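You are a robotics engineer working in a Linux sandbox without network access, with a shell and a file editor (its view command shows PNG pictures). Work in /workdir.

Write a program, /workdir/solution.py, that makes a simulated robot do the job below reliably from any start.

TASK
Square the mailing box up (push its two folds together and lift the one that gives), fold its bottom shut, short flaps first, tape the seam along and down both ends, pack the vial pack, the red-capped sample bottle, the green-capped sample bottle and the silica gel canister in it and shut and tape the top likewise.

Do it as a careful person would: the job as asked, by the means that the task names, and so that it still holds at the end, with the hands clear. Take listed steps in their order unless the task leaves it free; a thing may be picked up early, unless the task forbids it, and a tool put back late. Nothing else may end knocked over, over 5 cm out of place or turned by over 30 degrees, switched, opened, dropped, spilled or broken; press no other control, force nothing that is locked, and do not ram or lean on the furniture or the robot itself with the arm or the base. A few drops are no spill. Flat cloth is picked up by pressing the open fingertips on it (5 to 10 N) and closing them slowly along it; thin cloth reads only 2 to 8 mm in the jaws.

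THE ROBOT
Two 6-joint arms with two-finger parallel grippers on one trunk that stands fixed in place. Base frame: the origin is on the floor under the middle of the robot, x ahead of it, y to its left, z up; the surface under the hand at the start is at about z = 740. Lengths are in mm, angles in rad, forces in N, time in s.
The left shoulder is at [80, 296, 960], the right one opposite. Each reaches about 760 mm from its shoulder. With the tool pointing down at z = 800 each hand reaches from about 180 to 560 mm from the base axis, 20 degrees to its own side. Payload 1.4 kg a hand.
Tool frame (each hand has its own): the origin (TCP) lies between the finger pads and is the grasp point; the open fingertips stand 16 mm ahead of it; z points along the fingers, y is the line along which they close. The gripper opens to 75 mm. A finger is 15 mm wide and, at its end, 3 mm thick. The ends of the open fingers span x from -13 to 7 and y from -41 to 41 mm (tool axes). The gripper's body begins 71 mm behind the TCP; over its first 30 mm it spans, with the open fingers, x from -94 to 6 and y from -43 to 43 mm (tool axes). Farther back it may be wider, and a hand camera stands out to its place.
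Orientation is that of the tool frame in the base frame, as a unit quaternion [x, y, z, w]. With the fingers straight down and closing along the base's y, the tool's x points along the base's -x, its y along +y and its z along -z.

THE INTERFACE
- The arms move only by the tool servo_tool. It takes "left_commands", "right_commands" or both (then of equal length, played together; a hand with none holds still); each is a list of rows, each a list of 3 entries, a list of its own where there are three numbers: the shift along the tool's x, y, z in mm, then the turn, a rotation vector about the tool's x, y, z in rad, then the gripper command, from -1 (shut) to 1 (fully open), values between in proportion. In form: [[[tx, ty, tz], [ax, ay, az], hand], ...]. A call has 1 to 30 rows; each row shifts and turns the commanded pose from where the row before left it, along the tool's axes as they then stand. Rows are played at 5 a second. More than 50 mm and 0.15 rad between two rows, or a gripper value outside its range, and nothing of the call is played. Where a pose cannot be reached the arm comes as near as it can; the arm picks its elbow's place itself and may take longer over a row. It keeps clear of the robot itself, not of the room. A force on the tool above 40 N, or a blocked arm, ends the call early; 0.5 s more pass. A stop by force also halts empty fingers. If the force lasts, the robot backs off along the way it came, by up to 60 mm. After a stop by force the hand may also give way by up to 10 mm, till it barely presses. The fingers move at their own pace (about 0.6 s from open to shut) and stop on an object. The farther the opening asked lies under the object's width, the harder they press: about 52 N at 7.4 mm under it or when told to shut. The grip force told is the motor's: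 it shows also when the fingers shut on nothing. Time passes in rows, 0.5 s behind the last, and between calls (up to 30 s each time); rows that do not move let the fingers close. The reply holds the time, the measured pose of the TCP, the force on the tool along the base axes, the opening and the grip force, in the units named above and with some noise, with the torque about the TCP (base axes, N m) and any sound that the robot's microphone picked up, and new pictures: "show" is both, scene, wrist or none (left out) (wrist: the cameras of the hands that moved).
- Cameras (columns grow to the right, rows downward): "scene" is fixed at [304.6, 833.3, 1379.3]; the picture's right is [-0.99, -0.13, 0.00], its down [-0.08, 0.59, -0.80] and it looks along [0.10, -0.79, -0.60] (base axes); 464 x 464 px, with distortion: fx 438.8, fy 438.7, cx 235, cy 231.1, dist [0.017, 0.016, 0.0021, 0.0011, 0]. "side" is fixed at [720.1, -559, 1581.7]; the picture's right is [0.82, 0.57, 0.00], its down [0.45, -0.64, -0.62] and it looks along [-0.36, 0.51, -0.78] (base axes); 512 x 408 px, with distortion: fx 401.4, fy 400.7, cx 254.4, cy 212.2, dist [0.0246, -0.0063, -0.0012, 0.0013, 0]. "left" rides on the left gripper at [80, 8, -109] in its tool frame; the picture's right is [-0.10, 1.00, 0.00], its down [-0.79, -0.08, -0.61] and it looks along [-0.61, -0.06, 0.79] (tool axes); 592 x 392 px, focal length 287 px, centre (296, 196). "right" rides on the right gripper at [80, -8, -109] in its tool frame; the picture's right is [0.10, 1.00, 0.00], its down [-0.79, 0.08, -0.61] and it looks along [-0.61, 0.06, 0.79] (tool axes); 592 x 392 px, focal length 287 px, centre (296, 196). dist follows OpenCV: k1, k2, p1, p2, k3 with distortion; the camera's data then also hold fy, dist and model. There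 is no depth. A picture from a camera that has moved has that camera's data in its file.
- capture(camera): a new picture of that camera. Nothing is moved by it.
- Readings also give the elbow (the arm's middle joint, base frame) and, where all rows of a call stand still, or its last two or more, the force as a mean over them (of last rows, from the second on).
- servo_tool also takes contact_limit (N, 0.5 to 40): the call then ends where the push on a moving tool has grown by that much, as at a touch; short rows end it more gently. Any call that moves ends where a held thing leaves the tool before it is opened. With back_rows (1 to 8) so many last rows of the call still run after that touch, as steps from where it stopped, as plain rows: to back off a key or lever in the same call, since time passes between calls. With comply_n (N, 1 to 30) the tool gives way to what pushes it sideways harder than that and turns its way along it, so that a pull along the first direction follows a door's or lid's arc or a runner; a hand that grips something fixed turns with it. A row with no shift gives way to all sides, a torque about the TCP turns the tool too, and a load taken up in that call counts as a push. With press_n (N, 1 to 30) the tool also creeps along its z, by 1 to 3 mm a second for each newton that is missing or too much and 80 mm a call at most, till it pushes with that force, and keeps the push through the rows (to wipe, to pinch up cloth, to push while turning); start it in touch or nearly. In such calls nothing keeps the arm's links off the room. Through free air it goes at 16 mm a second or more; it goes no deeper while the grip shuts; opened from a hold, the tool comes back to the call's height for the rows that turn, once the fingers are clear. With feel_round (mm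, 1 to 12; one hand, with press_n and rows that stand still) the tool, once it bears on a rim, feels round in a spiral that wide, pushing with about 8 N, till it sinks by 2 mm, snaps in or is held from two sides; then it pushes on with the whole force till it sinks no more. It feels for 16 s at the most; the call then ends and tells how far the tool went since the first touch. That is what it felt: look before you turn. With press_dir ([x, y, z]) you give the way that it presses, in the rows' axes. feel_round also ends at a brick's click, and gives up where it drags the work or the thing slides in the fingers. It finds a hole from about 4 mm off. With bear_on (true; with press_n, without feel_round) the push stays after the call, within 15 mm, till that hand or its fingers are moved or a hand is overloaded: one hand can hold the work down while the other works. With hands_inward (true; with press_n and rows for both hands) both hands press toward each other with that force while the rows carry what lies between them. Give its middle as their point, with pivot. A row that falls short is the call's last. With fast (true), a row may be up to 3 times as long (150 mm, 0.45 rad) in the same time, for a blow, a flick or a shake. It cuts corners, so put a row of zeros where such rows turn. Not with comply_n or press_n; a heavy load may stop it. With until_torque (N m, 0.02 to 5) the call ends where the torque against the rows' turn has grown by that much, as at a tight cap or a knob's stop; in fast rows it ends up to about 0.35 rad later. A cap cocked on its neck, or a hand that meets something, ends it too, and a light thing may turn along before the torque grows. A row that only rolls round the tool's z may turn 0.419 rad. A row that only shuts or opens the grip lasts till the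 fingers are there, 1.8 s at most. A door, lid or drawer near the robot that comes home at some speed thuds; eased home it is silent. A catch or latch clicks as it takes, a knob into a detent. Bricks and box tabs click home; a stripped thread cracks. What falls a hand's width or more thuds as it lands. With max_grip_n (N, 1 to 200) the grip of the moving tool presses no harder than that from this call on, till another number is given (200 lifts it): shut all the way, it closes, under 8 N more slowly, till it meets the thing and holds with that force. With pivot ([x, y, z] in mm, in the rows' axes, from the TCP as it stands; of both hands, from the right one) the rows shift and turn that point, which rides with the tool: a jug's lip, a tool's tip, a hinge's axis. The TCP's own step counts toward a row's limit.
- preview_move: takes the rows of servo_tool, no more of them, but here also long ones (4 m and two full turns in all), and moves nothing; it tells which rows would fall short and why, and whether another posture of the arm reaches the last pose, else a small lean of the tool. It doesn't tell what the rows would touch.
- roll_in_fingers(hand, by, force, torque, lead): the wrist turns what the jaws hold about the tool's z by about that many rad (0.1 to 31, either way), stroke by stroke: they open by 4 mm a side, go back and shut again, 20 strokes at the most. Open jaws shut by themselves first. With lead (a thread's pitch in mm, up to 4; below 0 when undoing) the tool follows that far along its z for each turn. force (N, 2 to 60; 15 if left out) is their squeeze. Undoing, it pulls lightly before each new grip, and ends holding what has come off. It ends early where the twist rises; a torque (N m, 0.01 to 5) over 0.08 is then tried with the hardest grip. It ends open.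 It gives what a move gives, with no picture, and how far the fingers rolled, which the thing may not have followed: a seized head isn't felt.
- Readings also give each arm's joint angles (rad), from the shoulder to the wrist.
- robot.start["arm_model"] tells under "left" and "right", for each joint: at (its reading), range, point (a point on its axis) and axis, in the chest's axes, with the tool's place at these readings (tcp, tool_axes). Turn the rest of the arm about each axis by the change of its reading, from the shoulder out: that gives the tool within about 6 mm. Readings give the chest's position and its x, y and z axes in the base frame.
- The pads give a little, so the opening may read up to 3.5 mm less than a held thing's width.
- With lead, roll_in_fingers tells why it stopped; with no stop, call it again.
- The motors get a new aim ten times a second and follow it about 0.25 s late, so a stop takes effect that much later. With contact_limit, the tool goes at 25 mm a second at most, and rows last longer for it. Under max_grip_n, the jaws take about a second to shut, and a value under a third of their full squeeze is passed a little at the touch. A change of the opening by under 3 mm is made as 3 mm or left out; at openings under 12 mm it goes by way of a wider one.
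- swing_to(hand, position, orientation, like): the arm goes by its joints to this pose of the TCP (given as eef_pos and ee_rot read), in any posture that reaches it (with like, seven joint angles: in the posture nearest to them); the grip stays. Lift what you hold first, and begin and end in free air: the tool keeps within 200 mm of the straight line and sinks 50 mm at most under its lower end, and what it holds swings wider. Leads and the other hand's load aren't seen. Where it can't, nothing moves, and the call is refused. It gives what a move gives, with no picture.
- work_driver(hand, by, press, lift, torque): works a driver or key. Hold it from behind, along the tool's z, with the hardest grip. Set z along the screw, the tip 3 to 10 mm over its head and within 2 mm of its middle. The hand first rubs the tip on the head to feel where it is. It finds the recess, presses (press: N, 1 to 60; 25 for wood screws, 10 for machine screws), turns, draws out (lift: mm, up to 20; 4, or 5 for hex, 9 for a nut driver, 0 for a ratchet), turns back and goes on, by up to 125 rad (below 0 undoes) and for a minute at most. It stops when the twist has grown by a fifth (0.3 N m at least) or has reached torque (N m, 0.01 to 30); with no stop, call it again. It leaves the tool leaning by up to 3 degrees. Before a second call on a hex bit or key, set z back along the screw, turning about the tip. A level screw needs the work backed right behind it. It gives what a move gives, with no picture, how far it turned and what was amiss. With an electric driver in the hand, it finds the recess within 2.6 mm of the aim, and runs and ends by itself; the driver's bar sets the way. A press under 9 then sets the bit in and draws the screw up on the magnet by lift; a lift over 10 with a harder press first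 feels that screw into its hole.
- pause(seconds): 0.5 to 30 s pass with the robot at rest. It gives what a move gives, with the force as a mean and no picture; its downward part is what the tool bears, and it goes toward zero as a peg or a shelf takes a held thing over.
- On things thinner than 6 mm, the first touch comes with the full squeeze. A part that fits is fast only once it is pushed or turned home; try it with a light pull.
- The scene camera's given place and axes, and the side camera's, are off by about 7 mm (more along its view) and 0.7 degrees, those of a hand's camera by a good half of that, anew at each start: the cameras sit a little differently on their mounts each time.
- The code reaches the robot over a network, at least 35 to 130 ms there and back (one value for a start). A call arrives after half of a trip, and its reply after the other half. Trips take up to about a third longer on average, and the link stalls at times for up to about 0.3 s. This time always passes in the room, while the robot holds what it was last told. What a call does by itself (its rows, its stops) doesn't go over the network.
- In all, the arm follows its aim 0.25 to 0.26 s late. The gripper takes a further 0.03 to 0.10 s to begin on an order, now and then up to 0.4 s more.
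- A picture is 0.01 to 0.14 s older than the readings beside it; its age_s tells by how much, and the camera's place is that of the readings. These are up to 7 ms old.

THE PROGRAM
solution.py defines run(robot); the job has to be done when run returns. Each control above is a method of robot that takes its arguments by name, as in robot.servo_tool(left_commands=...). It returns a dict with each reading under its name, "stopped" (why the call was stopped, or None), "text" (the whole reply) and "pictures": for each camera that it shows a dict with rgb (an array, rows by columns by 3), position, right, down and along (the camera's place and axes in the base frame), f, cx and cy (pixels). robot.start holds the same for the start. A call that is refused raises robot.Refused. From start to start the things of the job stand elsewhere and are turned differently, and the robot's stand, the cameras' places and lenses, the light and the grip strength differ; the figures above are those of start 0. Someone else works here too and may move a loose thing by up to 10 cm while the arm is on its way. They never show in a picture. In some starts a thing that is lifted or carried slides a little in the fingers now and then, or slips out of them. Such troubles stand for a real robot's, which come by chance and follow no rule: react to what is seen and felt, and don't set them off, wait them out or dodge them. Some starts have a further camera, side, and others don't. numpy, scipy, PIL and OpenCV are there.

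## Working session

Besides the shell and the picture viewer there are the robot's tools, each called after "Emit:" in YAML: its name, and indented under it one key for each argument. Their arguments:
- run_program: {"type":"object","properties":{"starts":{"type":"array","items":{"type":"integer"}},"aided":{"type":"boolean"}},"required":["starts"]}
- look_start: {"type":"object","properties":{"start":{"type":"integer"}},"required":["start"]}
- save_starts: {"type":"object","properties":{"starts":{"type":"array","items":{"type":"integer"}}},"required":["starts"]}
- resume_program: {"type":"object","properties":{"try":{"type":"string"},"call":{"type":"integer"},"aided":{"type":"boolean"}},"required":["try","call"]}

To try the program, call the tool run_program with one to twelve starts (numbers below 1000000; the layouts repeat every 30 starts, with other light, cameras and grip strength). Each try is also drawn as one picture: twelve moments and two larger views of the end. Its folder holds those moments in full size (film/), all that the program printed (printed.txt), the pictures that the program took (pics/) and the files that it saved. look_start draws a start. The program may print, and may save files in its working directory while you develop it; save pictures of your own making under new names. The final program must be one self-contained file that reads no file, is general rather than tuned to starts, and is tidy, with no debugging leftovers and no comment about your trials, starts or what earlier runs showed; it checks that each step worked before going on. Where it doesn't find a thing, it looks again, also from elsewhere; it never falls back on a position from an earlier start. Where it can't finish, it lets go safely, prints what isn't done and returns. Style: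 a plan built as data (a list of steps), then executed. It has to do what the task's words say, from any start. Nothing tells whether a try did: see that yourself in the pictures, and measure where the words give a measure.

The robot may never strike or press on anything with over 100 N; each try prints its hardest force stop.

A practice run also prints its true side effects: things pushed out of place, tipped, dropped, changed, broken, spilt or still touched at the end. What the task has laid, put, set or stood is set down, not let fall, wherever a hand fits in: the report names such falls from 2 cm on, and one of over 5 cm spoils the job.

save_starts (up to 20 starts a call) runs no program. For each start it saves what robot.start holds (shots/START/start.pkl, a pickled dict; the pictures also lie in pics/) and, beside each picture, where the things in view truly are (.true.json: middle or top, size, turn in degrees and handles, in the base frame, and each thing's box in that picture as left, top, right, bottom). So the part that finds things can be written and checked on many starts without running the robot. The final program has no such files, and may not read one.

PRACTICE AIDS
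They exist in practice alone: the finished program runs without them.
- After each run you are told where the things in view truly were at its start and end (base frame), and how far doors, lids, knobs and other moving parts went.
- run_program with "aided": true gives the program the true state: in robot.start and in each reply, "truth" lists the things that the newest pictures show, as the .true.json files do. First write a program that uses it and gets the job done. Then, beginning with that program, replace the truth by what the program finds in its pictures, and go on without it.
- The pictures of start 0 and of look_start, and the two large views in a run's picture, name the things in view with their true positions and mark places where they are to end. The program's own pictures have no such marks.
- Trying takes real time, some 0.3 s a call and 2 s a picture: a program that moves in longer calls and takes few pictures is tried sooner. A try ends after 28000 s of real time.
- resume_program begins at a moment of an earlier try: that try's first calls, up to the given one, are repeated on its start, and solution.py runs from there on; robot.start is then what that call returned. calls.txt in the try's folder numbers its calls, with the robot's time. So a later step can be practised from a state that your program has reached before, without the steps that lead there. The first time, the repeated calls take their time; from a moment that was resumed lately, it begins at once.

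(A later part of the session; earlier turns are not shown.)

```bash
cd /workdir && ls && wc -l src/*
```

```text
__pycache__
bd
col.py
exp
kin.py
lg
lib.py
lib_old.py
mk
mont.py
pic
pics
runs
shots
solution.py
src
start0
tmp
vis.py
  121 src/a_geom.py
  101 src/b_arm.py
  175 src/c_rig.py
  302 src/d_vision.py
  104 src/dev.py
  107 src/e_things.py
  101 src/f_job.py
  209 src/g_arrange.py
  151 src/h_box.py
  101 src/i_flaps.py
  159 src/j_tape.py
   39 src/k_pack.py
   45 src/z_plan.py
 1715 total
```

```bash
cd /workdir && cat src/a_geom.py src/b_arm.py src/c_rig.py
```

```text
"""Set up a mailing box, tape its bottom, pack four things into it, and shut and tape its top.

Lengths are in mm, forces in N and angles in degrees; joint angles alone are in rad. Poses are 4 x 4 matrices.
"""
from collections import namedtuple
from dataclasses import dataclass, field, replace

import cv2
import numpy as np
from scipy.spatial.transform import Rotation

TABLE = 740.0
HANDS = ("left", "right")
SIDE = {"left": 1, "right": -1}
X, Y, Z = np.eye(3)


class Trouble(Exception):
    """A step did not work."""


# ---------------------------------------------------------------- geometry

def vec(*values):
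    return np.array(values, float)


def sin(angle):
    return np.sin(np.radians(angle))


def cos(angle):
    return np.cos(np.radians(angle))


def norm(v):
    return float(np.linalg.norm(v))


def unit(v):
    return v / norm(v)


def cross(a, b):
    return vec(a[1] * b[2] - a[2] * b[1], a[2] * b[0] - a[0] * b[2], a[0] * b[1] - a[1] * b[0])


def heading(angle):
    return vec(cos(angle), sin(angle), 0)


def azimuth(v):
    return float(np.degrees(np.arctan2(v[1], v[0])))


def wrap(angle, period=360):
    return (angle + period / 2) % period - period / 2


def level(p, z=0.0):
    return vec(p[0], p[1], z)


def turn(axis, angle=1.0):
    """Rotation matrix for the rotation vector axis * angle."""
    size = norm(axis) * angle
    if abs(size) < 1e-9:
        return np.eye(3)
    x, y, z = unit(axis)
    k = np.array([[0, -z, y], [z, 0, -x], [-y, x, 0]])
    return np.eye(3) + sin(size) * k + (1 - cos(size)) * k @ k


def rotvec(rotation):
    return np.degrees(Rotation.from_matrix(rotation).as_rotvec())


def axes(z, x):
    """Rotation whose z axis is z and whose x axis lies as near to x as it can."""
    z = unit(z)
    x = unit(x - z * (x @ z))
    return np.array([x, cross(z, x), z]).T


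def pose(place, rotation=np.eye(3)):
    result = np.eye(4)
    result[:3, :3], result[:3, 3] = rotation, place
    return result


def inverse(frame):
    return pose(-frame[:3, :3].T @ frame[:3, 3], frame[:3, :3].T)


def carry(frame, points):
    return points @ frame[:3, :3].T + frame[:3, 3]


def nudge(twist):
    return pose(twist[:3], turn(twist[3:]))


def gap_between(a, b):
    """The shift and the turn, along a's axes, that lead from pose a to pose b."""
    step = inverse(a) @ b
    return np.r_[step[:3, 3], rotvec(step[:3, :3])]


def shifted(frame, shift):
    return pose(frame[:3, 3] + shift, frame[:3, :3])


def blend(a, b, part):
    return a @ nudge(gap_between(a, b) * part)


def beads(a, b, radius, count):
    """A row of balls (x, y, z, radius) from a to b."""
    return np.c_[np.linspace(a, b, count), np.full(count, radius)]


# ---------------------------------------------------------------- one arm

class Arm:
    """Kinematics of an arm, and the errors that lie between its readings and its true pose."""
    LOW = np.radians([-148, -88, 2, -88, -88, -118])
    HIGH = np.radians([148, 118, 175, 88, 88, 118])
    STIFFNESS = vec(80, 80, 80, 10, 10, 10)
    UPPER, FORE, BEND = 264.0, np.hypot(245, 60), np.arctan2(60, 245)

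    def __init__(self, hand):
        self.base = vec(60, 300 * SIDE[hand], 959.8)
        self.errors = np.zeros(12)

    def chain(self, q):
        """The tool's pose, a point on each joint's axis, and those axes."""
        out = vec(np.cos(q[0]), np.sin(q[0]), 0)
        across = cross(Z, out)

        def way(pitch):
            return out * np.cos(pitch) - Z * np.sin(pitch)

        shoulder = self.base + 20 * out
        elbow = shoulder + self.UPPER * way(q[1] - np.pi / 2)
        slope = q[1] + q[2] - np.pi / 2
        joint = elbow + self.FORE * way(slope - self.BEND)
        ahead, under = way(slope + q[3]), way(slope + q[3] + np.pi / 2)
        wrist = joint + 74 * ahead
        z = ahead * np.cos(q[4]) + across * np.sin(q[4])
        x = under * np.cos(q[5]) + cross(z, under) * np.sin(q[5])
        tool = pose(wrist + 166.3 * z + 44 * x, np.array([x, cross(z, x), z]).T)
        return (tool, np.array([self.base, shoulder, elbow, joint, wrist, wrist]),
                np.array([Z, across, across, across, -under, z]))

    def tool(self, q):
        return self.chain(q)[0]

    def solve(self, tool):
        """Joint angles for a pose, and by how far it lies within reach."""
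        x, z = tool[:3, 0], tool[:3, 2]
        wrist = tool[:3, 3] - 166.3 * z - 44 * x - self.base
        swing = np.arctan2(wrist[1], wrist[0])
        out = vec(np.cos(swing), np.sin(swing), 0)
        pitch = np.arctan2(-z[2], z @ out)
        under = -out * np.sin(pitch) - Z * np.cos(pitch)
        far, high = wrist @ out - 20 - 74 * np.cos(pitch), wrist[2] + 74 * np.sin(pitch)
        span, a, b = np.hypot(far, high), self.UPPER, self.FORE
        lift = np.arctan2(far, high) - np.arccos(np.clip((a * a + span * span - b * b) / (2 * a * span), -1, 1))
        bend = np.arccos(np.clip((span * span - a * a - b * b) / (2 * a * b), -1, 1)) + self.BEND
        yaw = np.arcsin(np.clip(z @ cross(Z, out), -1, 1))
        roll = np.arctan2(cross(under, x) @ z, under @ x)
        return vec(swing, lift, bend, pitch - lift - bend + np.pi / 2, yaw, roll), a + b - span

    def slack(self, tool):
        q, spare = self.solve(tool)
        return np.r_[np.degrees(np.minimum(q - self.LOW, self.HIGH - q)), spare]

    def reachable(self, tool, least=2.5):
        """The nearest pose that keeps a little way from the joints' ends."""
        weights = vec(1, 1, 1, 1.15, 1.15, 1.15)
        for _ in range(25):
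            slack = self.slack(tool)
            worst = int(np.argmin(slack))
            if slack[worst] >= least - 0.05:
                break
            slope = vec(*[self.slack(tool @ nudge(e * weights * 0.01))[worst] - slack[worst] for e in np.eye(6)]) / 0.01
            step = slope * (least - slack[worst]) / (slope @ slope + 1e-6)
            tool = tool @ nudge(step * weights * min(1, 15 / (norm(step) + 1e-9)))
        return tool

    def footing(self, errors):
        return pose(self.base) @ nudge(errors[6:12]) @ pose(-self.base)

    def true_pose(self, reading, errors=None):
        errors = self.errors if errors is None else errors
        q = self.solve(reading)[0]
        return self.footing(errors) @ self.tool(q + np.radians(errors[:6])) @ inverse(self.tool(q)) @ reading

    def order(self, tool, force=np.zeros(3), at=None, torque=np.zeros(3)):
        """The pose to command so that the tool truly stands at `tool` while it exerts that force and torque."""
        tool = inverse(self.footing(self.errors)) @ tool
        q = self.solve(tool)[0]
        plain, points, joint_axes = self.chain(q)
        lever = (tool[:3, 3] if at is None else at) - points
        load = np.cross(joint_axes, lever) @ force / 1000 + joint_axes @ torque
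        return self.tool(q + load / self.STIFFNESS - np.radians(self.errors[:6])) @ inverse(plain) @ tool

    def balls(self, tool, width):
        """Balls that cover the arm and its hand."""
        q = self.solve(tool)[0]
        _, shoulder, elbow, joint, wrist, _ = self.chain(q)[1]
        parts = [beads(shoulder, elbow, 55, 7), beads(elbow, joint, 70, 6), beads(joint, wrist, 52, 3),
                 beads(wrist, carry(tool, vec(-44, 0, -110)), 48, 3),
                 beads(carry(tool, vec(0, 0, -125)), carry(tool, vec(80, 0, -109)), 24, 4)]
        for side in (-1, 1):
            y = side * (width / 2 + 5)
            for a, b, radius in ((vec(-3, y, 8), vec(-10, y, -70), 14), (vec(-15, y, -5), vec(-75, y, -70), 18),
                                 (vec(-75, 30 * side, -88), vec(-10, 30 * side, -88), 30)):
                parts.append(beads(carry(tool, a), carry(tool, b), radius, 5))
        return np.vstack(parts)


# ---------------------------------------------------------------- both arms

NONE = np.zeros(3)
DOWN = np.diag([-1.0, 1.0, -1.0])
SHUT, OPEN = -1.0, 1.0
Goal = namedtuple("Goal", "tool grip force at torque", defaults=(None, NONE, None, NONE))
Goal.__doc__ = "A true pose of the tool, its grip (None: as it is), and the force that it is to exert at a point."


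def opening(width):
    return float(np.clip(width / 37.5 - 1, SHUT, OPEN))


def touching(point, rotation, tip, grip=None, force=NONE):
    """The goal that has the hand's point `tip` at `point`, and pushes there."""
    return Goal(pose(point - rotation @ tip, rotation), grip, force, point)


def gazing(hand, eye, target, roll=0.0):
    """The goal that has the hand's camera at `eye` and the target in the part of its picture that is free."""
    back = level(vec(60, 300 * SIDE[hand], 0) - eye)
    rotation = axes(target - eye, back + 0.3 * norm(back) * Z) @ turn(Z, roll) @ turn(Y, 17)
    return touching(eye, rotation, vec(80, 8 * SIDE[hand], -109))


class Rig:
    """Moves the arms to true poses, and keeps what the robot last told."""

    def __init__(self, robot):
        self.robot, self.reply, self.heard = robot, robot.start, []
        self.arms = {hand: Arm(hand) for hand in HANDS}
        self.eyes = Eyes(self.arms)
        self.pictures = dict(robot.start["pictures"])
        self.fixed = [name for name in ("scene", "side") if name in self.pictures]
        self.mounts = {hand: inverse(self.reading(hand)) @ camera_pose(self.pictures[hand]) for hand in HANDS}
        self.aim = {hand: self.reading(hand) for hand in HANDS}
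        self.grip = {hand: opening(self.width(hand)) for hand in HANDS}
        self.adrift, self.held = set(), np.zeros((0, 4))

    def call(self, control, **arguments):
        try:
            reply = getattr(self.robot, control)(**arguments)
        except self.robot.Refused as reason:
            raise Trouble(f"the robot refused a move ({reason})") from None
        if "left_eef_pos" in reply:
            self.reply = reply
        self.heard += [line for line in reply["text"].split("\n") if line.startswith("heard")]
        return reply

    def reading(self, hand):
        return pose(self.reply[hand + "_eef_pos"], Rotation.from_quat(self.reply[hand + "_ee_rot"]).as_matrix())

    def tool(self, hand):
        return self.arms[hand].true_pose(self.reading(hand))

    def point(self, hand, tip=NONE):
        return carry(self.tool(hand), tip)

    def width(self, hand):
        return self.reply[hand + "_width"]

    def outlook(self, name):
        """The camera's last picture, placed where the camera stands now: it tells what a new one would cover."""
        balls = np.vstack([self.arms[hand].balls(self.tool(hand), self.width(hand)) for hand in HANDS if hand != name] + [self.load()])
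        view = View(name, self.pictures[name], self.reading(name) if name in HANDS else None, balls)
        if name in HANDS:
            view.frame = view.given = view.reading @ self.mounts[name]
            view.hide_gripper(self.width(name))
        view.frame = self.eyes.camera(view)
        return view

    def view(self, name):
        self.pictures[name] = self.call("capture", camera=name)["pictures"][name]
        if name in HANDS:
            self.mounts[name] = inverse(self.reading(name)) @ camera_pose(self.pictures[name])
        return self.outlook(name)

    def load(self):
        """Balls that cover what the right hand holds."""
        return np.c_[carry(self.tool("right"), self.held[:, :3]), self.held[:, 3]]

    def within_reach(self, hand, tool, least=5):
        """The pose, leant outward about the grasp point as far as the arm needs."""
        axis = unit(cross(level(tool[:3, 3] - self.arms[hand].base), Z))
        poses = [pose(tool[:3, 3], turn(axis, lean) @ tool[:3, :3]) for lean in range(0, 61, 2)]
        return max(poses, key=lambda p: min(self.slack(hand, Goal(p)), least))

    def slack(self, hand, goal):
        return self.arms[hand].slack(self.order(hand, goal)).min()

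    def order(self, hand, goal):
        return self.arms[hand].order(goal.tool, goal.force, goal.at, goal.torque)

    def rows(self, starts, ends, pace, swing):
        """Commanded poses, one dict for each row, that lead the hands straight from starts to ends."""
        gaps = [gap_between(starts[hand], ends[hand]) for hand in ends]
        count = int(max(max(norm(gap[:3]) / pace, norm(gap[3:]) / swing) for gap in gaps) + 0.999) or 1
        for count in count * 2 ** np.arange(4):
            rows = [{hand: self.arms[hand].reachable(blend(starts[hand], ends[hand], (i + 1) / count)) for hand in ends}
                    for i in range(count)]
            gaps = np.array([gap_between(a[hand], b[hand]) for a, b in zip([starts] + rows, rows) for hand in ends])
            if np.linalg.norm(gaps[:, :3], axis=1).max() < 49.5 and np.linalg.norm(gaps[:, 3:], axis=1).max() < 8.5:
                return rows
        raise Trouble("a path leaves the arm's reach")

    def play(self, paths, pace, swing, hold, **options):
        """paths: for each hand a list of (commanded pose, grip). Returns why the robot stopped early, if it did."""
        now, grips, table = {hand: self.aim[hand] for hand in paths}, dict(self.grip), []
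        for i in range(max(map(len, paths.values()))):
            stage = {hand: path[min(i, len(path) - 1)] for hand, path in paths.items()}
            grips = {hand: grips[hand] if grip is None else grip for hand, (_, grip) in stage.items()}
            table += [(row, grips) for row in self.rows(now, {hand: s[0] for hand, s in stage.items()}, pace, swing)]
            now = table[-1][0]
        table += table[-1:] * hold
        for first in range(0, len(table), 30):
            commands = {hand + "_commands": [] for hand in paths}
            for row, grips in table[first:first + 30]:
                for hand in paths:
                    step = gap_between(self.aim[hand], row[hand])
                    commands[hand + "_commands"].append([step[:3].tolist(), np.radians(step[3:]).tolist(), float(grips[hand])])
                    self.aim[hand], self.grip[hand] = row[hand], grips[hand]
            try:
                reply = self.call("servo_tool", **commands, **options)
            except Trouble:
                self.lose_aim()
                raise
            if reply["stopped"] or "out of reach" in reply["text"]:
                self.lose_aim()
                return reply["stopped"] or "out of reach"
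        return None

    def lose_aim(self):
        self.aim, self.adrift = {hand: self.reading(hand) for hand in HANDS}, set(HANDS)

    def move(self, pace=25, swing=7, hold=0, options=None, **goals):
        """Leads each named hand straight through its goal or list of goals."""
        paths = {hand: [(self.order(hand, goal), goal.grip) for goal in ([path] if isinstance(path, Goal) else path)]
                 for hand, path in goals.items()}
        stopped = self.play(paths, pace, swing, hold, **options or {})
        if stopped:
            raise Trouble(f"a move was cut short ({stopped})")

    def travel(self, pace=40, **goals):
        """Takes each named hand through free air to its goal, turning all joints evenly."""
        paths = {}
        for hand, goal in goals.items():
            arm = self.arms[hand]
            end = arm.reachable(self.order(hand, goal))
            first, last = arm.solve(self.aim[hand])[0], arm.solve(end)[0]
            paths[hand] = [(arm.tool(q), goal.grip) for q in np.linspace(first, last, 7)[1:-1]] + [(end, goal.grip)]
        stopped = self.play(paths, pace, 8.2, 0)
        if stopped:
            raise Trouble(f"a move was cut short ({stopped})")
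        for hand in self.adrift & set(goals):
            aim = self.aim[hand]
            self.call("swing_to", hand=hand, position=aim[:3, 3].tolist(), like=list(self.reply[hand + "_joint angles"]),
                      orientation=Rotation.from_matrix(aim[:3, :3]).as_quat().tolist())
            self.adrift.discard(hand)

    def settle(self, tolerance=2.0, **goals):
        """Moves to the goals in free air and takes out what the joints' friction and sag leave."""
        self.move(pace=15, hold=1, **goals)
        for _ in range(2):
            misses = {hand: gap_between(self.tool(hand), goal.tool) for hand, goal in goals.items()}
            if all(norm(miss[:3]) < tolerance for miss in misses.values()):
                break
            self.play({hand: [(self.aim[hand] @ nudge(np.clip(miss * 0.85, -10, 10)), None)] for hand, miss in misses.items()}, 10, 4, 1)

    def set_grip(self, hand, grip, **options):
        self.play({hand: [(self.aim[hand], grip)]}, 25, 7, 2, **options)

    def pause(self, seconds):
        self.call("pause", seconds=seconds)
```

```bash
cd /workdir && cat src/d_vision.py src/e_things.py
```

```text
# ---------------------------------------------------------------- the box's shape

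CARD = 3.5
LONG, SHORT = 240.0, 170.0
WALL_HEIGHTS = vec(101, 94, 101, 94)
FLAP, SLOT = 86.0, 7.0
CUBE = np.array([(a, b, c) for a in (-1, 1) for b in (-1, 1) for c in (-1, 1)], float)


@dataclass(frozen=True)
class Box:
    """Frame in the middle of the tube: x along the long walls, z along the tube.

    The sides count from the long wall at -y through +x. flaps[0] are at -z, flaps[1] at +z; 0 is open, 90 is shut.
    """
    frame: np.ndarray
    shear: float = 90.0
    flaps: np.ndarray = field(default_factory=lambda: np.zeros((2, 4)))

    def changed(self, by):
        """Shifted and turned along the base's axes (6 numbers), sheared (1) and with its flaps moved (8)."""
        frame = pose(self.frame[:3, 3] + by[:3], turn(by[3:6]) @ self.frame[:3, :3])
        return Box(frame, self.shear + by[6], self.flaps + by[7:].reshape(2, 4))

    @property
    def middle(self):
        return carry(self.frame, vec(SHORT / 2 * cos(self.shear), SHORT / 2 * (sin(self.shear) - 1), 0))

    def corners(self):
        """The eight corners of each of the four walls and the eight flaps."""
        lean = SHORT * heading(self.shear)
        start = vec(-LONG / 2, -SHORT / 2, 0) + np.array([0 * X, LONG * X, LONG * X + lean, lean])
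        run = np.roll(start, -1, 0) - start
        length = np.linalg.norm(run, axis=1)[:, None]
        along = run / length
        out = np.c_[along[:, 1], -along[:, 0], np.zeros(4)]
        middle, rise = start + run / 2 + out * CARD / 2, WALL_HEIGHTS[:, None] / 2 * Z
        centres, halves = [middle], [(run / 2, out * CARD / 2, rise)]
        for end, angles in zip((-1, 1), self.flaps[:, :, None]):
            way = end * Z * cos(angles) - out * sin(angles)
            face = out * cos(angles) + end * Z * sin(angles)
            centres.append(middle + end * rise + way * FLAP / 2)
            halves.append((along * (length - SLOT) / 2, face * CARD / 2, way * FLAP / 2))
        halves = np.concatenate([np.stack(h, 1) for h in halves])
        return carry(self.frame, np.concatenate(centres)[:, None] + CUBE @ halves)


# ---------------------------------------------------------------- pictures

def camera_pose(picture):
    return pose(picture["position"], axes(vec(*picture["along"]), vec(*picture["right"])))


class View:
    """One picture. `reading` is the pose read for the hand that carries the camera, if one does."""

    def __init__(self, name, picture, reading, balls):
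        self.name, self.reading, self.balls, self.rgb = name, reading, balls, picture["rgb"]
        self.focal = vec(picture["f"], picture.get("fy") or picture["f"])
        self.centre = vec(picture["cx"], picture["cy"])
        self.dist = np.zeros(5) if picture.get("dist") is None else np.array(picture["dist"], float)
        self.given = self.frame = camera_pose(picture)
        self.masks = None
        self.size = vec(*self.rgb.shape[1::-1])
        self.colour = cv2.GaussianBlur(self.rgb.astype(np.float32), (0, 0), 0.7)
        red, green, blue = np.moveaxis(self.colour + 6, 2, 0)
        self.warmth = red - blue
        self.tan = ((red > 1.3 * blue) & (red < 2.1 * green) & (green > 1.08 * blue) & (red > green)).astype(np.float32)
        self.free = np.ones(self.rgb.shape[:2], np.float32)

    def hide_gripper(self, width):
        finger = np.array([(7, -2, 18), (-14, -2, 18), (7, 6, 18), (-14, 6, 18),
                           (7, -2, -71), (-96, -2, -71), (7, 30, -71), (-96, 30, -71)], float)
        parts = [(finger + Y * width / 2) * vec(1, side, 1) for side in (-1, 1)]
        for part in parts + [vec(-44, 0, -100) + CUBE * vec(54, 55, 34)]:
            pixels = self.project(carry(self.reading, part))
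            cv2.fillConvexPoly(self.free, cv2.convexHull(pixels.astype(np.int32)), 0)
        self.free = cv2.erode(self.free, np.ones((21, 21), np.uint8))

    def project(self, points, frame=None):
        frame = self.frame if frame is None else frame
        local = (points - frame[:3, 3]) @ frame[:3, :3]
        flat = np.clip(local[..., :2] / np.maximum(local[..., 2:], 1), -6, 6)
        x, y = flat[..., 0], flat[..., 1]
        k1, k2, p1, p2, k3 = self.dist
        r = np.minimum(x * x + y * y, 1.5)
        bent = np.stack([x * k + 2 * p1 * x * y + p2 * (r + 2 * x * x), y * k + p1 * (r + 2 * y * y) + 2 * p2 * x * y], -1)
        return bent * self.focal + self.centre - 0.5

    @staticmethod
    def sample(image, pixels):
        pixels = pixels.astype(np.float32)
        values = cv2.remap(image, np.atleast_2d(pixels[..., 0]), np.atleast_2d(pixels[..., 1]), cv2.INTER_LINEAR)
        return values.reshape(pixels.shape[:-1] + image.shape[2:])

    def sees(self, points):
        """Which of the points lie in the picture and are not behind an arm."""
        pixels = self.project(points)
        seen = (self.sample(self.free, pixels) > 0.99) & (pixels > 4).all(-1) & (pixels < self.size - 5).all(-1)
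        rays = points - self.frame[:3, 3]
        reach = np.linalg.norm(rays, axis=-1, keepdims=True)
        centres = self.balls[:, :3] - self.frame[:3, 3]
        depth = rays / reach @ centres.T
        near = (centres ** 2).sum(1) - depth ** 2 < self.balls[:, 3] ** 2
        return seen & ~(near & (depth > 0) & (depth < reach + 40)).any(-1)

    def silhouette(self, corners):
        """The mask that convex solids cover, and each solid's outline as a ring of corner numbers."""
        mask, rings = np.zeros(self.rgb.shape[:2], np.uint8), []
        for solid in self.project(corners).astype(np.float32):
            ring = cv2.convexHull(solid, returnPoints=False)[:, 0]
            cv2.fillConvexPoly(mask, np.round(solid[ring] * 8).astype(np.int32), 1, shift=3)
            rings.append(ring)
        return mask, rings

    def rim(self, corners):
        """Points on the solids' common outline, as weights of all their corners; their normals; their edges."""
        mask, rings = self.silhouette(corners)
        flat, count = corners.reshape(-1, 3), corners.shape[1]
        pixels = self.project(flat)
        mixes, normals, edges = [], [], []
        for solid, ring in enumerate(rings):
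            ring = ring + solid * count
            for a, b in zip(ring, np.roll(ring, -1)):
                run = pixels[b] - pixels[a]
                if norm(run) < 10:
                    continue
                number = int(min(24, norm(run) / 4))
                mix = np.zeros((number, len(flat)))
                mix[:, b] = (np.arange(number) + 1) / (number + 1)
                mix[:, a] = 1 - mix[:, b]
                mixes.append(mix)
                normals += [vec(run[1], -run[0]) / norm(run)] * number
                edges += [len(mixes)] * number
        if not mixes:
            return np.zeros((0, len(flat))), np.zeros((0, 2)), np.zeros(0, int)
        mixes, normals, edges = np.vstack(mixes), np.array(normals), np.array(edges)
        outside = self.project(mixes @ flat)[:, None] + normals[:, None] * vec(2.2, 3.5, 5)[:, None]
        keep = (self.sample(mask.astype(np.float32), outside).max(1) < 0.3) & self.sees(mixes @ flat)
        return mixes[keep], normals[keep], edges[keep]

    def find_edges(self, pixels, normals, reach):
        """How far along each normal the card ends; nan where it does not."""
        steps = np.arange(-reach - 3, reach + 4.0)
        line = pixels[:, None] + normals[:, None] * steps[:, None]
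        warmth, tan, free = (self.sample(image, line) for image in (self.warmth, self.tan, self.free))
        drop = warmth[:, :-2] - warmth[:, 2:]
        before, peak, after = drop[:, 1:-3], drop[:, 2:-2], drop[:, 3:-1]
        inside = np.maximum(tan[:, :-6], tan[:, 1:-5]) > 0.5
        fits = (peak >= before) & (peak > after) & (peak > 6) & inside & (tan[:, 6:] < 0.5) & (free[:, 6:] > 0.99)
        score = fits * np.sqrt(np.abs(peak)) / (1 + (2 * steps[3:-3] / reach) ** 2)
        rows, best = np.arange(len(pixels)), score.argmax(1)
        a, b, c = before[rows, best], peak[rows, best], after[rows, best]
        return np.where(fits[rows, best], steps[3:-3][best] + (c - a) / (2 * (2 * b - a - c) + 1e-6), np.nan)


Fit = namedtuple("Fit", "box share counts doubt errors spread")
Fit.__doc__ = "The fitted box, the share of its outline that was found, each view's (found, visible) points, and the spreads."


class Eyes:
    """Fits the box's outline to pictures, and with it the errors of both arms and of all cameras."""
    SLOTS = {"left": slice(0, 18), "right": slice(18, 36), "scene": slice(36, 42), "side": slice(42, 48)}
    ARM_SPREAD = [1.5, 2, 2, 2.5, 2.5, 1.5] + [8, 6, 5, 0.8, 0.8, 0.3] + [3, 3, 3, 0.35, 0.35, 0.35]
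    CAMERA_SPREAD = [7, 7, 12, 0.7, 0.7, 0.7]
    WOBBLE = vec(0.6, 0.6, 0.6, 0.12, 0.12, 0.12)

    def __init__(self, arms):
        self.arms = arms
        self.errors = np.zeros(48)
        self.spread = np.diag(vec(*self.ARM_SPREAD * 2, *self.CAMERA_SPREAD * 2) ** 2)

    def camera(self, view, errors=None):
        """Where a view's camera truly stood."""
        own = self.errors[self.SLOTS[view.name]] if errors is None else errors
        if view.reading is None:
            return view.given @ nudge(own)
        return self.arms[view.name].true_pose(view.reading, own) @ inverse(view.reading) @ view.given @ nudge(own[12:])

    def sensitivity(self, view):
        own = self.errors[self.SLOTS[view.name]]
        base = self.camera(view, own)
        return np.array([gap_between(base, self.camera(view, own + e * 0.01)) for e in np.eye(len(own))]).T / 0.01

    def fit(self, views, box, loose, reaches=(24, 16, 10, 6, 4, 3)):
        free, known = np.flatnonzero(loose), len(self.errors)
        first = known + len(free)
        prior = np.zeros((first + 6 * len(views),) * 2)
        prior[:known, :known] = np.linalg.inv(self.spread)
        prior[known:, known:] = np.diag(np.r_[loose[free], np.tile(self.WOBBLE, len(views))] ** -2.0)
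        state, change = np.zeros(len(prior)), np.zeros(15)
        slopes = [self.sensitivity(view) for view in views]
        for reach in np.repeat(reaches, 2):
            corners = box.changed(change).corners()
            moved = [box.changed(change + e * 0.01).corners().reshape(-1, 3) for e in np.eye(15)[free]]
            normal, pull, counts = prior.copy(), -prior @ state, np.zeros((len(views), 2))
            for number, view in enumerate(views):
                slot, own = self.SLOTS[view.name], slice(first + 6 * number, first + 6 * number + 6)
                view.frame = self.camera(view, self.errors[slot] + state[slot]) @ nudge(state[own])
                mixes, normals, edges = view.rim(corners)
                if len(mixes) < 8:
                    continue
                points = mixes @ corners.reshape(-1, 3)
                pixels = view.project(points)
                offsets = view.find_edges(pixels, normals, reach)
                weights = np.nan_to_num((1 + (offsets / (0.4 * reach)) ** 2) ** -2.0)
                counts[number] = (np.abs(offsets) < 2).sum(), len(offsets)
                weights /= (np.bincount(edges)[edges] / 2 + 2) * (0.15 * reach) ** 2
                others = [view.project(points, view.frame @ nudge(e * 0.01)) for e in np.eye(6)]
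                others += [view.project(mixes @ c) for c in moved]
                rates = ((np.array(others) - pixels) * normals).sum(-1).T / 0.01
                rows = np.zeros((len(pixels), len(prior)))
                rows[:, own], rows[:, slot], rows[:, known:first] = rates[:, :6], rates[:, :6] @ slopes[number], rates[:, 6:]
                normal += rows.T @ (rows * weights[:, None])
                pull += rows.T @ (weights * np.nan_to_num(offsets))
            state += np.linalg.solve(normal, pull)
            change[free] = state[known:first]
        doubt, others = np.zeros(15), np.r_[:known, first:len(prior)]
        doubt[free] = np.sqrt(np.diag(np.linalg.inv(normal))[known:first])
        spread = np.linalg.inv(normal[np.ix_(others, others)])
        return Fit(box.changed(change), counts[:, 0].sum() / max(counts[:, 1].sum(), 40), counts, doubt,
                   self.errors + state[:known], spread[:known, :known])

    def learn(self, fit):
        self.errors, self.spread = fit.errors, fit.spread
        for hand, arm in self.arms.items():
            arm.errors = self.errors[self.SLOTS[hand]][:12]


def looseness(shift=0.0, yaw=0.0, shear=0.0, lower=(0, 0, 0, 0), upper=(0, 0, 0, 0), tilt=0.0):
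    """How far each of the box's 15 numbers may be from what is expected."""
    return vec(shift, shift, 3 * tilt, tilt, tilt, yaw, shear, *lower, *upper)


def flat_box(centre, angle):
    """The flat box with the given middle; `angle` points to the fold that gives."""
    along = heading(angle)
    return Box(pose(level(centre, TABLE + CARD + SHORT / 2) - along * SHORT / 2, axes(cross(along, Z), along)), 2.2)


def upright_box(centre, angle, flaps):
    """The box standing on its lower flaps, open or shut; `angle` is the azimuth of its length."""
    height = WALL_HEIGHTS[0] / 2 + (2 if flaps[0, 0] > 45 else FLAP)
    return Box(pose(level(centre, TABLE + height), turn(Z, angle)), 90.0, flaps)


class Chart:
    """A grid of 5 mm cells on the table, onto which pictures are laid."""
    CELL = 5.0
    XY = np.stack(np.meshgrid(np.arange(0, 900, CELL), np.arange(-800, 800, CELL), indexing="ij"), -1)

    @classmethod
    def lay(cls, view, image, height):
        """The image's values on the cells at that height, and which of the cells the view sees."""
        points = np.dstack([cls.XY, np.full(cls.XY.shape[:2], height)])
        return view.sample(image, view.project(points)), view.sees(points[::2, ::2]).repeat(2, 0).repeat(2, 1)

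    @classmethod
    def distance(cls, place):
        return np.linalg.norm(cls.XY - place[:2], axis=-1)


def spot_flat_box(views):
    """Roughly where the flat box lies: the tan patch that best matches its outline."""
    layers = [Chart.lay(view, view.tan, TABLE + 10) for view in views]
    evidence = sum((2 * tan - 1) * seen for tan, seen in layers) / np.maximum(sum(seen for _, seen in layers), 1)
    offsets = np.stack(np.meshgrid(*[np.arange(-280, 281, Chart.CELL)] * 2, indexing="ij"), -1)
    best = (0, None)
    for angle in range(-180, 0, 5):
        beyond = (np.abs(offsets @ turn(Z, angle)[:2, :2]) - vec(205, 136)).max(-1)
        scores = cv2.filter2D(evidence, -1, np.select([beyond < 0, beyond < 30], [1.0, -1.0]), borderType=cv2.BORDER_CONSTANT)
        cell = np.unravel_index(scores.argmax(), scores.shape)
        if scores[cell] > best[0]:
            best = (scores[cell], flat_box(Chart.XY[cell], angle))
    if best[0] < 2000:
        raise Trouble("the flat box is not in sight")
    return best[1]


def flat_place(box):
    """The middle of the flat box, and the azimuth of the fold that gives."""
    return level(box.frame[:3, 3] + box.frame[:3, 0] * SHORT / 2, TABLE), azimuth(box.frame[:3, 0])


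def right_way_round(views, box):
    """The slots between the upper flaps lie off the middle, away from the fold that gives."""
    centre, angle = flat_place(box)
    grid = np.stack(np.meshgrid(np.arange(-52, -17.0), np.r_[-125:-60:5, 65:130:5], [11.0], indexing="ij"), -1)[:, :, 0]

    def slot_darkness(way):
        points, darkness = carry(pose(centre, turn(Z, way)), grid), []
        for view in views:
            seen = view.sees(points).all(0)
            if seen.sum() > 5:
                profile = view.sample(view.colour[..., 0], view.project(points))[:, seen].mean(1)
                darkness.append(1 - profile.min() / np.median(profile))
        return np.mean(darkness or [0])

    return flat_box(centre, max((angle, angle + 180), key=slot_darkness))


# ---------------------------------------------------------------- the loose things

def disc(*radii):
    return np.array([r * heading(a + r) for r in radii for a in range(0, 360, 20)])


def oblong(x0, x1, y0, y1):
    """Points round a rectangle."""
    xs, ys = np.linspace(x0, x1, 14), np.linspace(y0, y1, 5)
    return np.array([(x, y, 0) for x in xs for y in (y0, y1)] + [(x, y, 0) for x in (x0, x1) for y in ys])


@dataclass(frozen=True)
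class Kind:
    """What a thing looks like from above: points on its top that have its colour, and points round it that have not."""
    name: str
    colour: str
    height: float
    radius: float
    inside: np.ndarray
    outside: np.ndarray
    period: float = 0.0


VIALS = Kind("vial pack", "white", 38, 19, np.vstack([oblong(-36, 36, -15, 18), oblong(-30, 30, -12, 2)]),
             np.vstack([oblong(-42, 42, -21, 24), oblong(-50, 50, -28, 31)]), 180)
RED = Kind("red-capped sample bottle", "red", 70, 13, disc(5, 11), disc(16, 22))
GREEN = Kind("green-capped sample bottle", "green", 70, 13, disc(5, 11), disc(16, 22))
CANISTER = Kind("silica gel canister", "white", 42, 22, disc(10, 20), disc(25, 33))
GUN = Kind("tape gun", "blue", 54, 37, np.vstack([disc(20, 34), oblong(-180, -72, -32, -17) - 8 * Z]),
           np.vstack([disc(41, 48), oblong(-200, -58, -39, -10) - 8 * Z]), 360)
ITEMS = (VIALS, RED, GREEN, CANISTER)


def colours(view):
    """Masks of the colours that tell the things apart, judged against the table's own blue."""
    red, green, blue = np.moveaxis(view.colour + 6, 2, 0)
    cool = np.log(blue / red)
    laid, seen = Chart.lay(view, np.dstack([cool, green]), TABLE)
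    laid = laid[seen & (laid[..., 0] > 0.12) & (Chart.distance(400 * X) < 550)]
    tint, light = np.median(laid, 0) if len(laid) > 20 else (0.35, 110)
    masks = {"red": (red > 1.4 * green) & (green < 1.22 * blue),
             "green": (green > 1.25 * red) & (green > 1.12 * blue),
             "white": (cool < 0.3 * tint) & (cool > -0.3) & (green > 0.9 * light) & (red < 1.2 * green) & (green < 1.15 * red),
             "blue": (cool > 1.2 * tint + 0.17) & (blue > green),
             "table": (cool > 0.5 * tint) & (cool < 1.25 * tint + 0.15) & (blue > green)}
    return {name: mask.astype(np.float32) for name, mask in masks.items()}


def match(kind, views, places):
    """How well the thing fits the pictures at each place (x, y, angle): 1 at best."""
    points = np.vstack([kind.inside, kind.outside])
    c, s = cos(places[:, 2:]), sin(places[:, 2:])
    world = np.stack([places[:, :1] + c * points[:, 0] - s * points[:, 1], places[:, 1:2] + s * points[:, 0] + c * points[:, 1],
                      np.broadcast_to(points[:, 2] + TABLE + kind.height, (len(places), len(points)))], -1)
    total, count = np.zeros(world.shape[:2]), np.full(world.shape[:2], 1e-6)
    for view in views:
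        middle = world[len(world) // 2].mean(0)
        if view.sees(middle + disc(0, 25)).mean() > 0.3:
            pixels, ray = view.project(world), view.frame[:3, 3] - middle
            weight = view.sample(view.free, pixels) * unit(ray)[2] ** 2 / norm(ray)
            total, count = total + weight * view.sample(view.masks[kind.colour], pixels), count + weight
    share = np.where(count > 1e-4, total / count, 0.5)
    return share[:, :len(kind.inside)].mean(1) - share[:, len(kind.inside):].mean(1)


def spot(kind, views, near=None, radius=140, taken=()):
    """The pose on the table of a thing that the views show, or None."""
    evidence, count = 0, 0.3
    for view in views:
        view.masks = view.masks or colours(view)
        mask, seen = Chart.lay(view, view.masks[kind.colour], TABLE + kind.height)
        evidence, count = evidence + mask * seen, count + seen
    offsets = np.hypot(*np.mgrid[-12:13, -12:13]) * Chart.CELL
    core, ring = offsets < kind.radius, (offsets > kind.radius + 6) & (offsets < kind.radius + 22)
    scores = cv2.filter2D(evidence / count, -1, core / core.sum() - ring / ring.sum())
    if near is not None:
        scores[Chart.distance(near) > radius] = 0
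    for place in taken:
        scores[Chart.distance(place) < 35] = 0
    best = (0.5, None)
    for _ in range(5):
        cell = np.unravel_index(scores.argmax(), scores.shape)
        if scores[cell] < 0.15:
            break
        place = vec(*Chart.XY[cell], 0)
        scores[Chart.distance(place) < 30] = 0
        for step, turns in ((4, np.arange(-kind.period / 2, kind.period / 2 + 1, 5)), (2, np.arange(-6, 7, 1.5)), (1, np.arange(-2, 2.1, 0.5))):
            shifts = np.arange(-3, 4) * step
            places = place + np.stack(np.meshgrid(shifts, shifts, turns if kind.period else [0]), -1).reshape(-1, 3)
            fits = match(kind, views, places)
            place = places[fits > fits.max() - 0.01].mean(0) if step < 4 else places[fits.argmax()]
        if fits.max() > best[0]:
            best = (fits.max(), pose(level(place, TABLE), turn(Z, place[2])))
    return best[1]


def bare_table(views):
    """The cells of the chart where the pictures show the table top."""
    votes, count = 0, 0
    for view in views:
        view.masks = view.masks or colours(view)
        mask, seen = Chart.lay(view, view.masks["table"], TABLE)
        votes, count = votes + mask * seen, count + seen
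    return cv2.medianBlur((votes > 0.34 * count + 0.1).astype(np.uint8), 5) > 0
```

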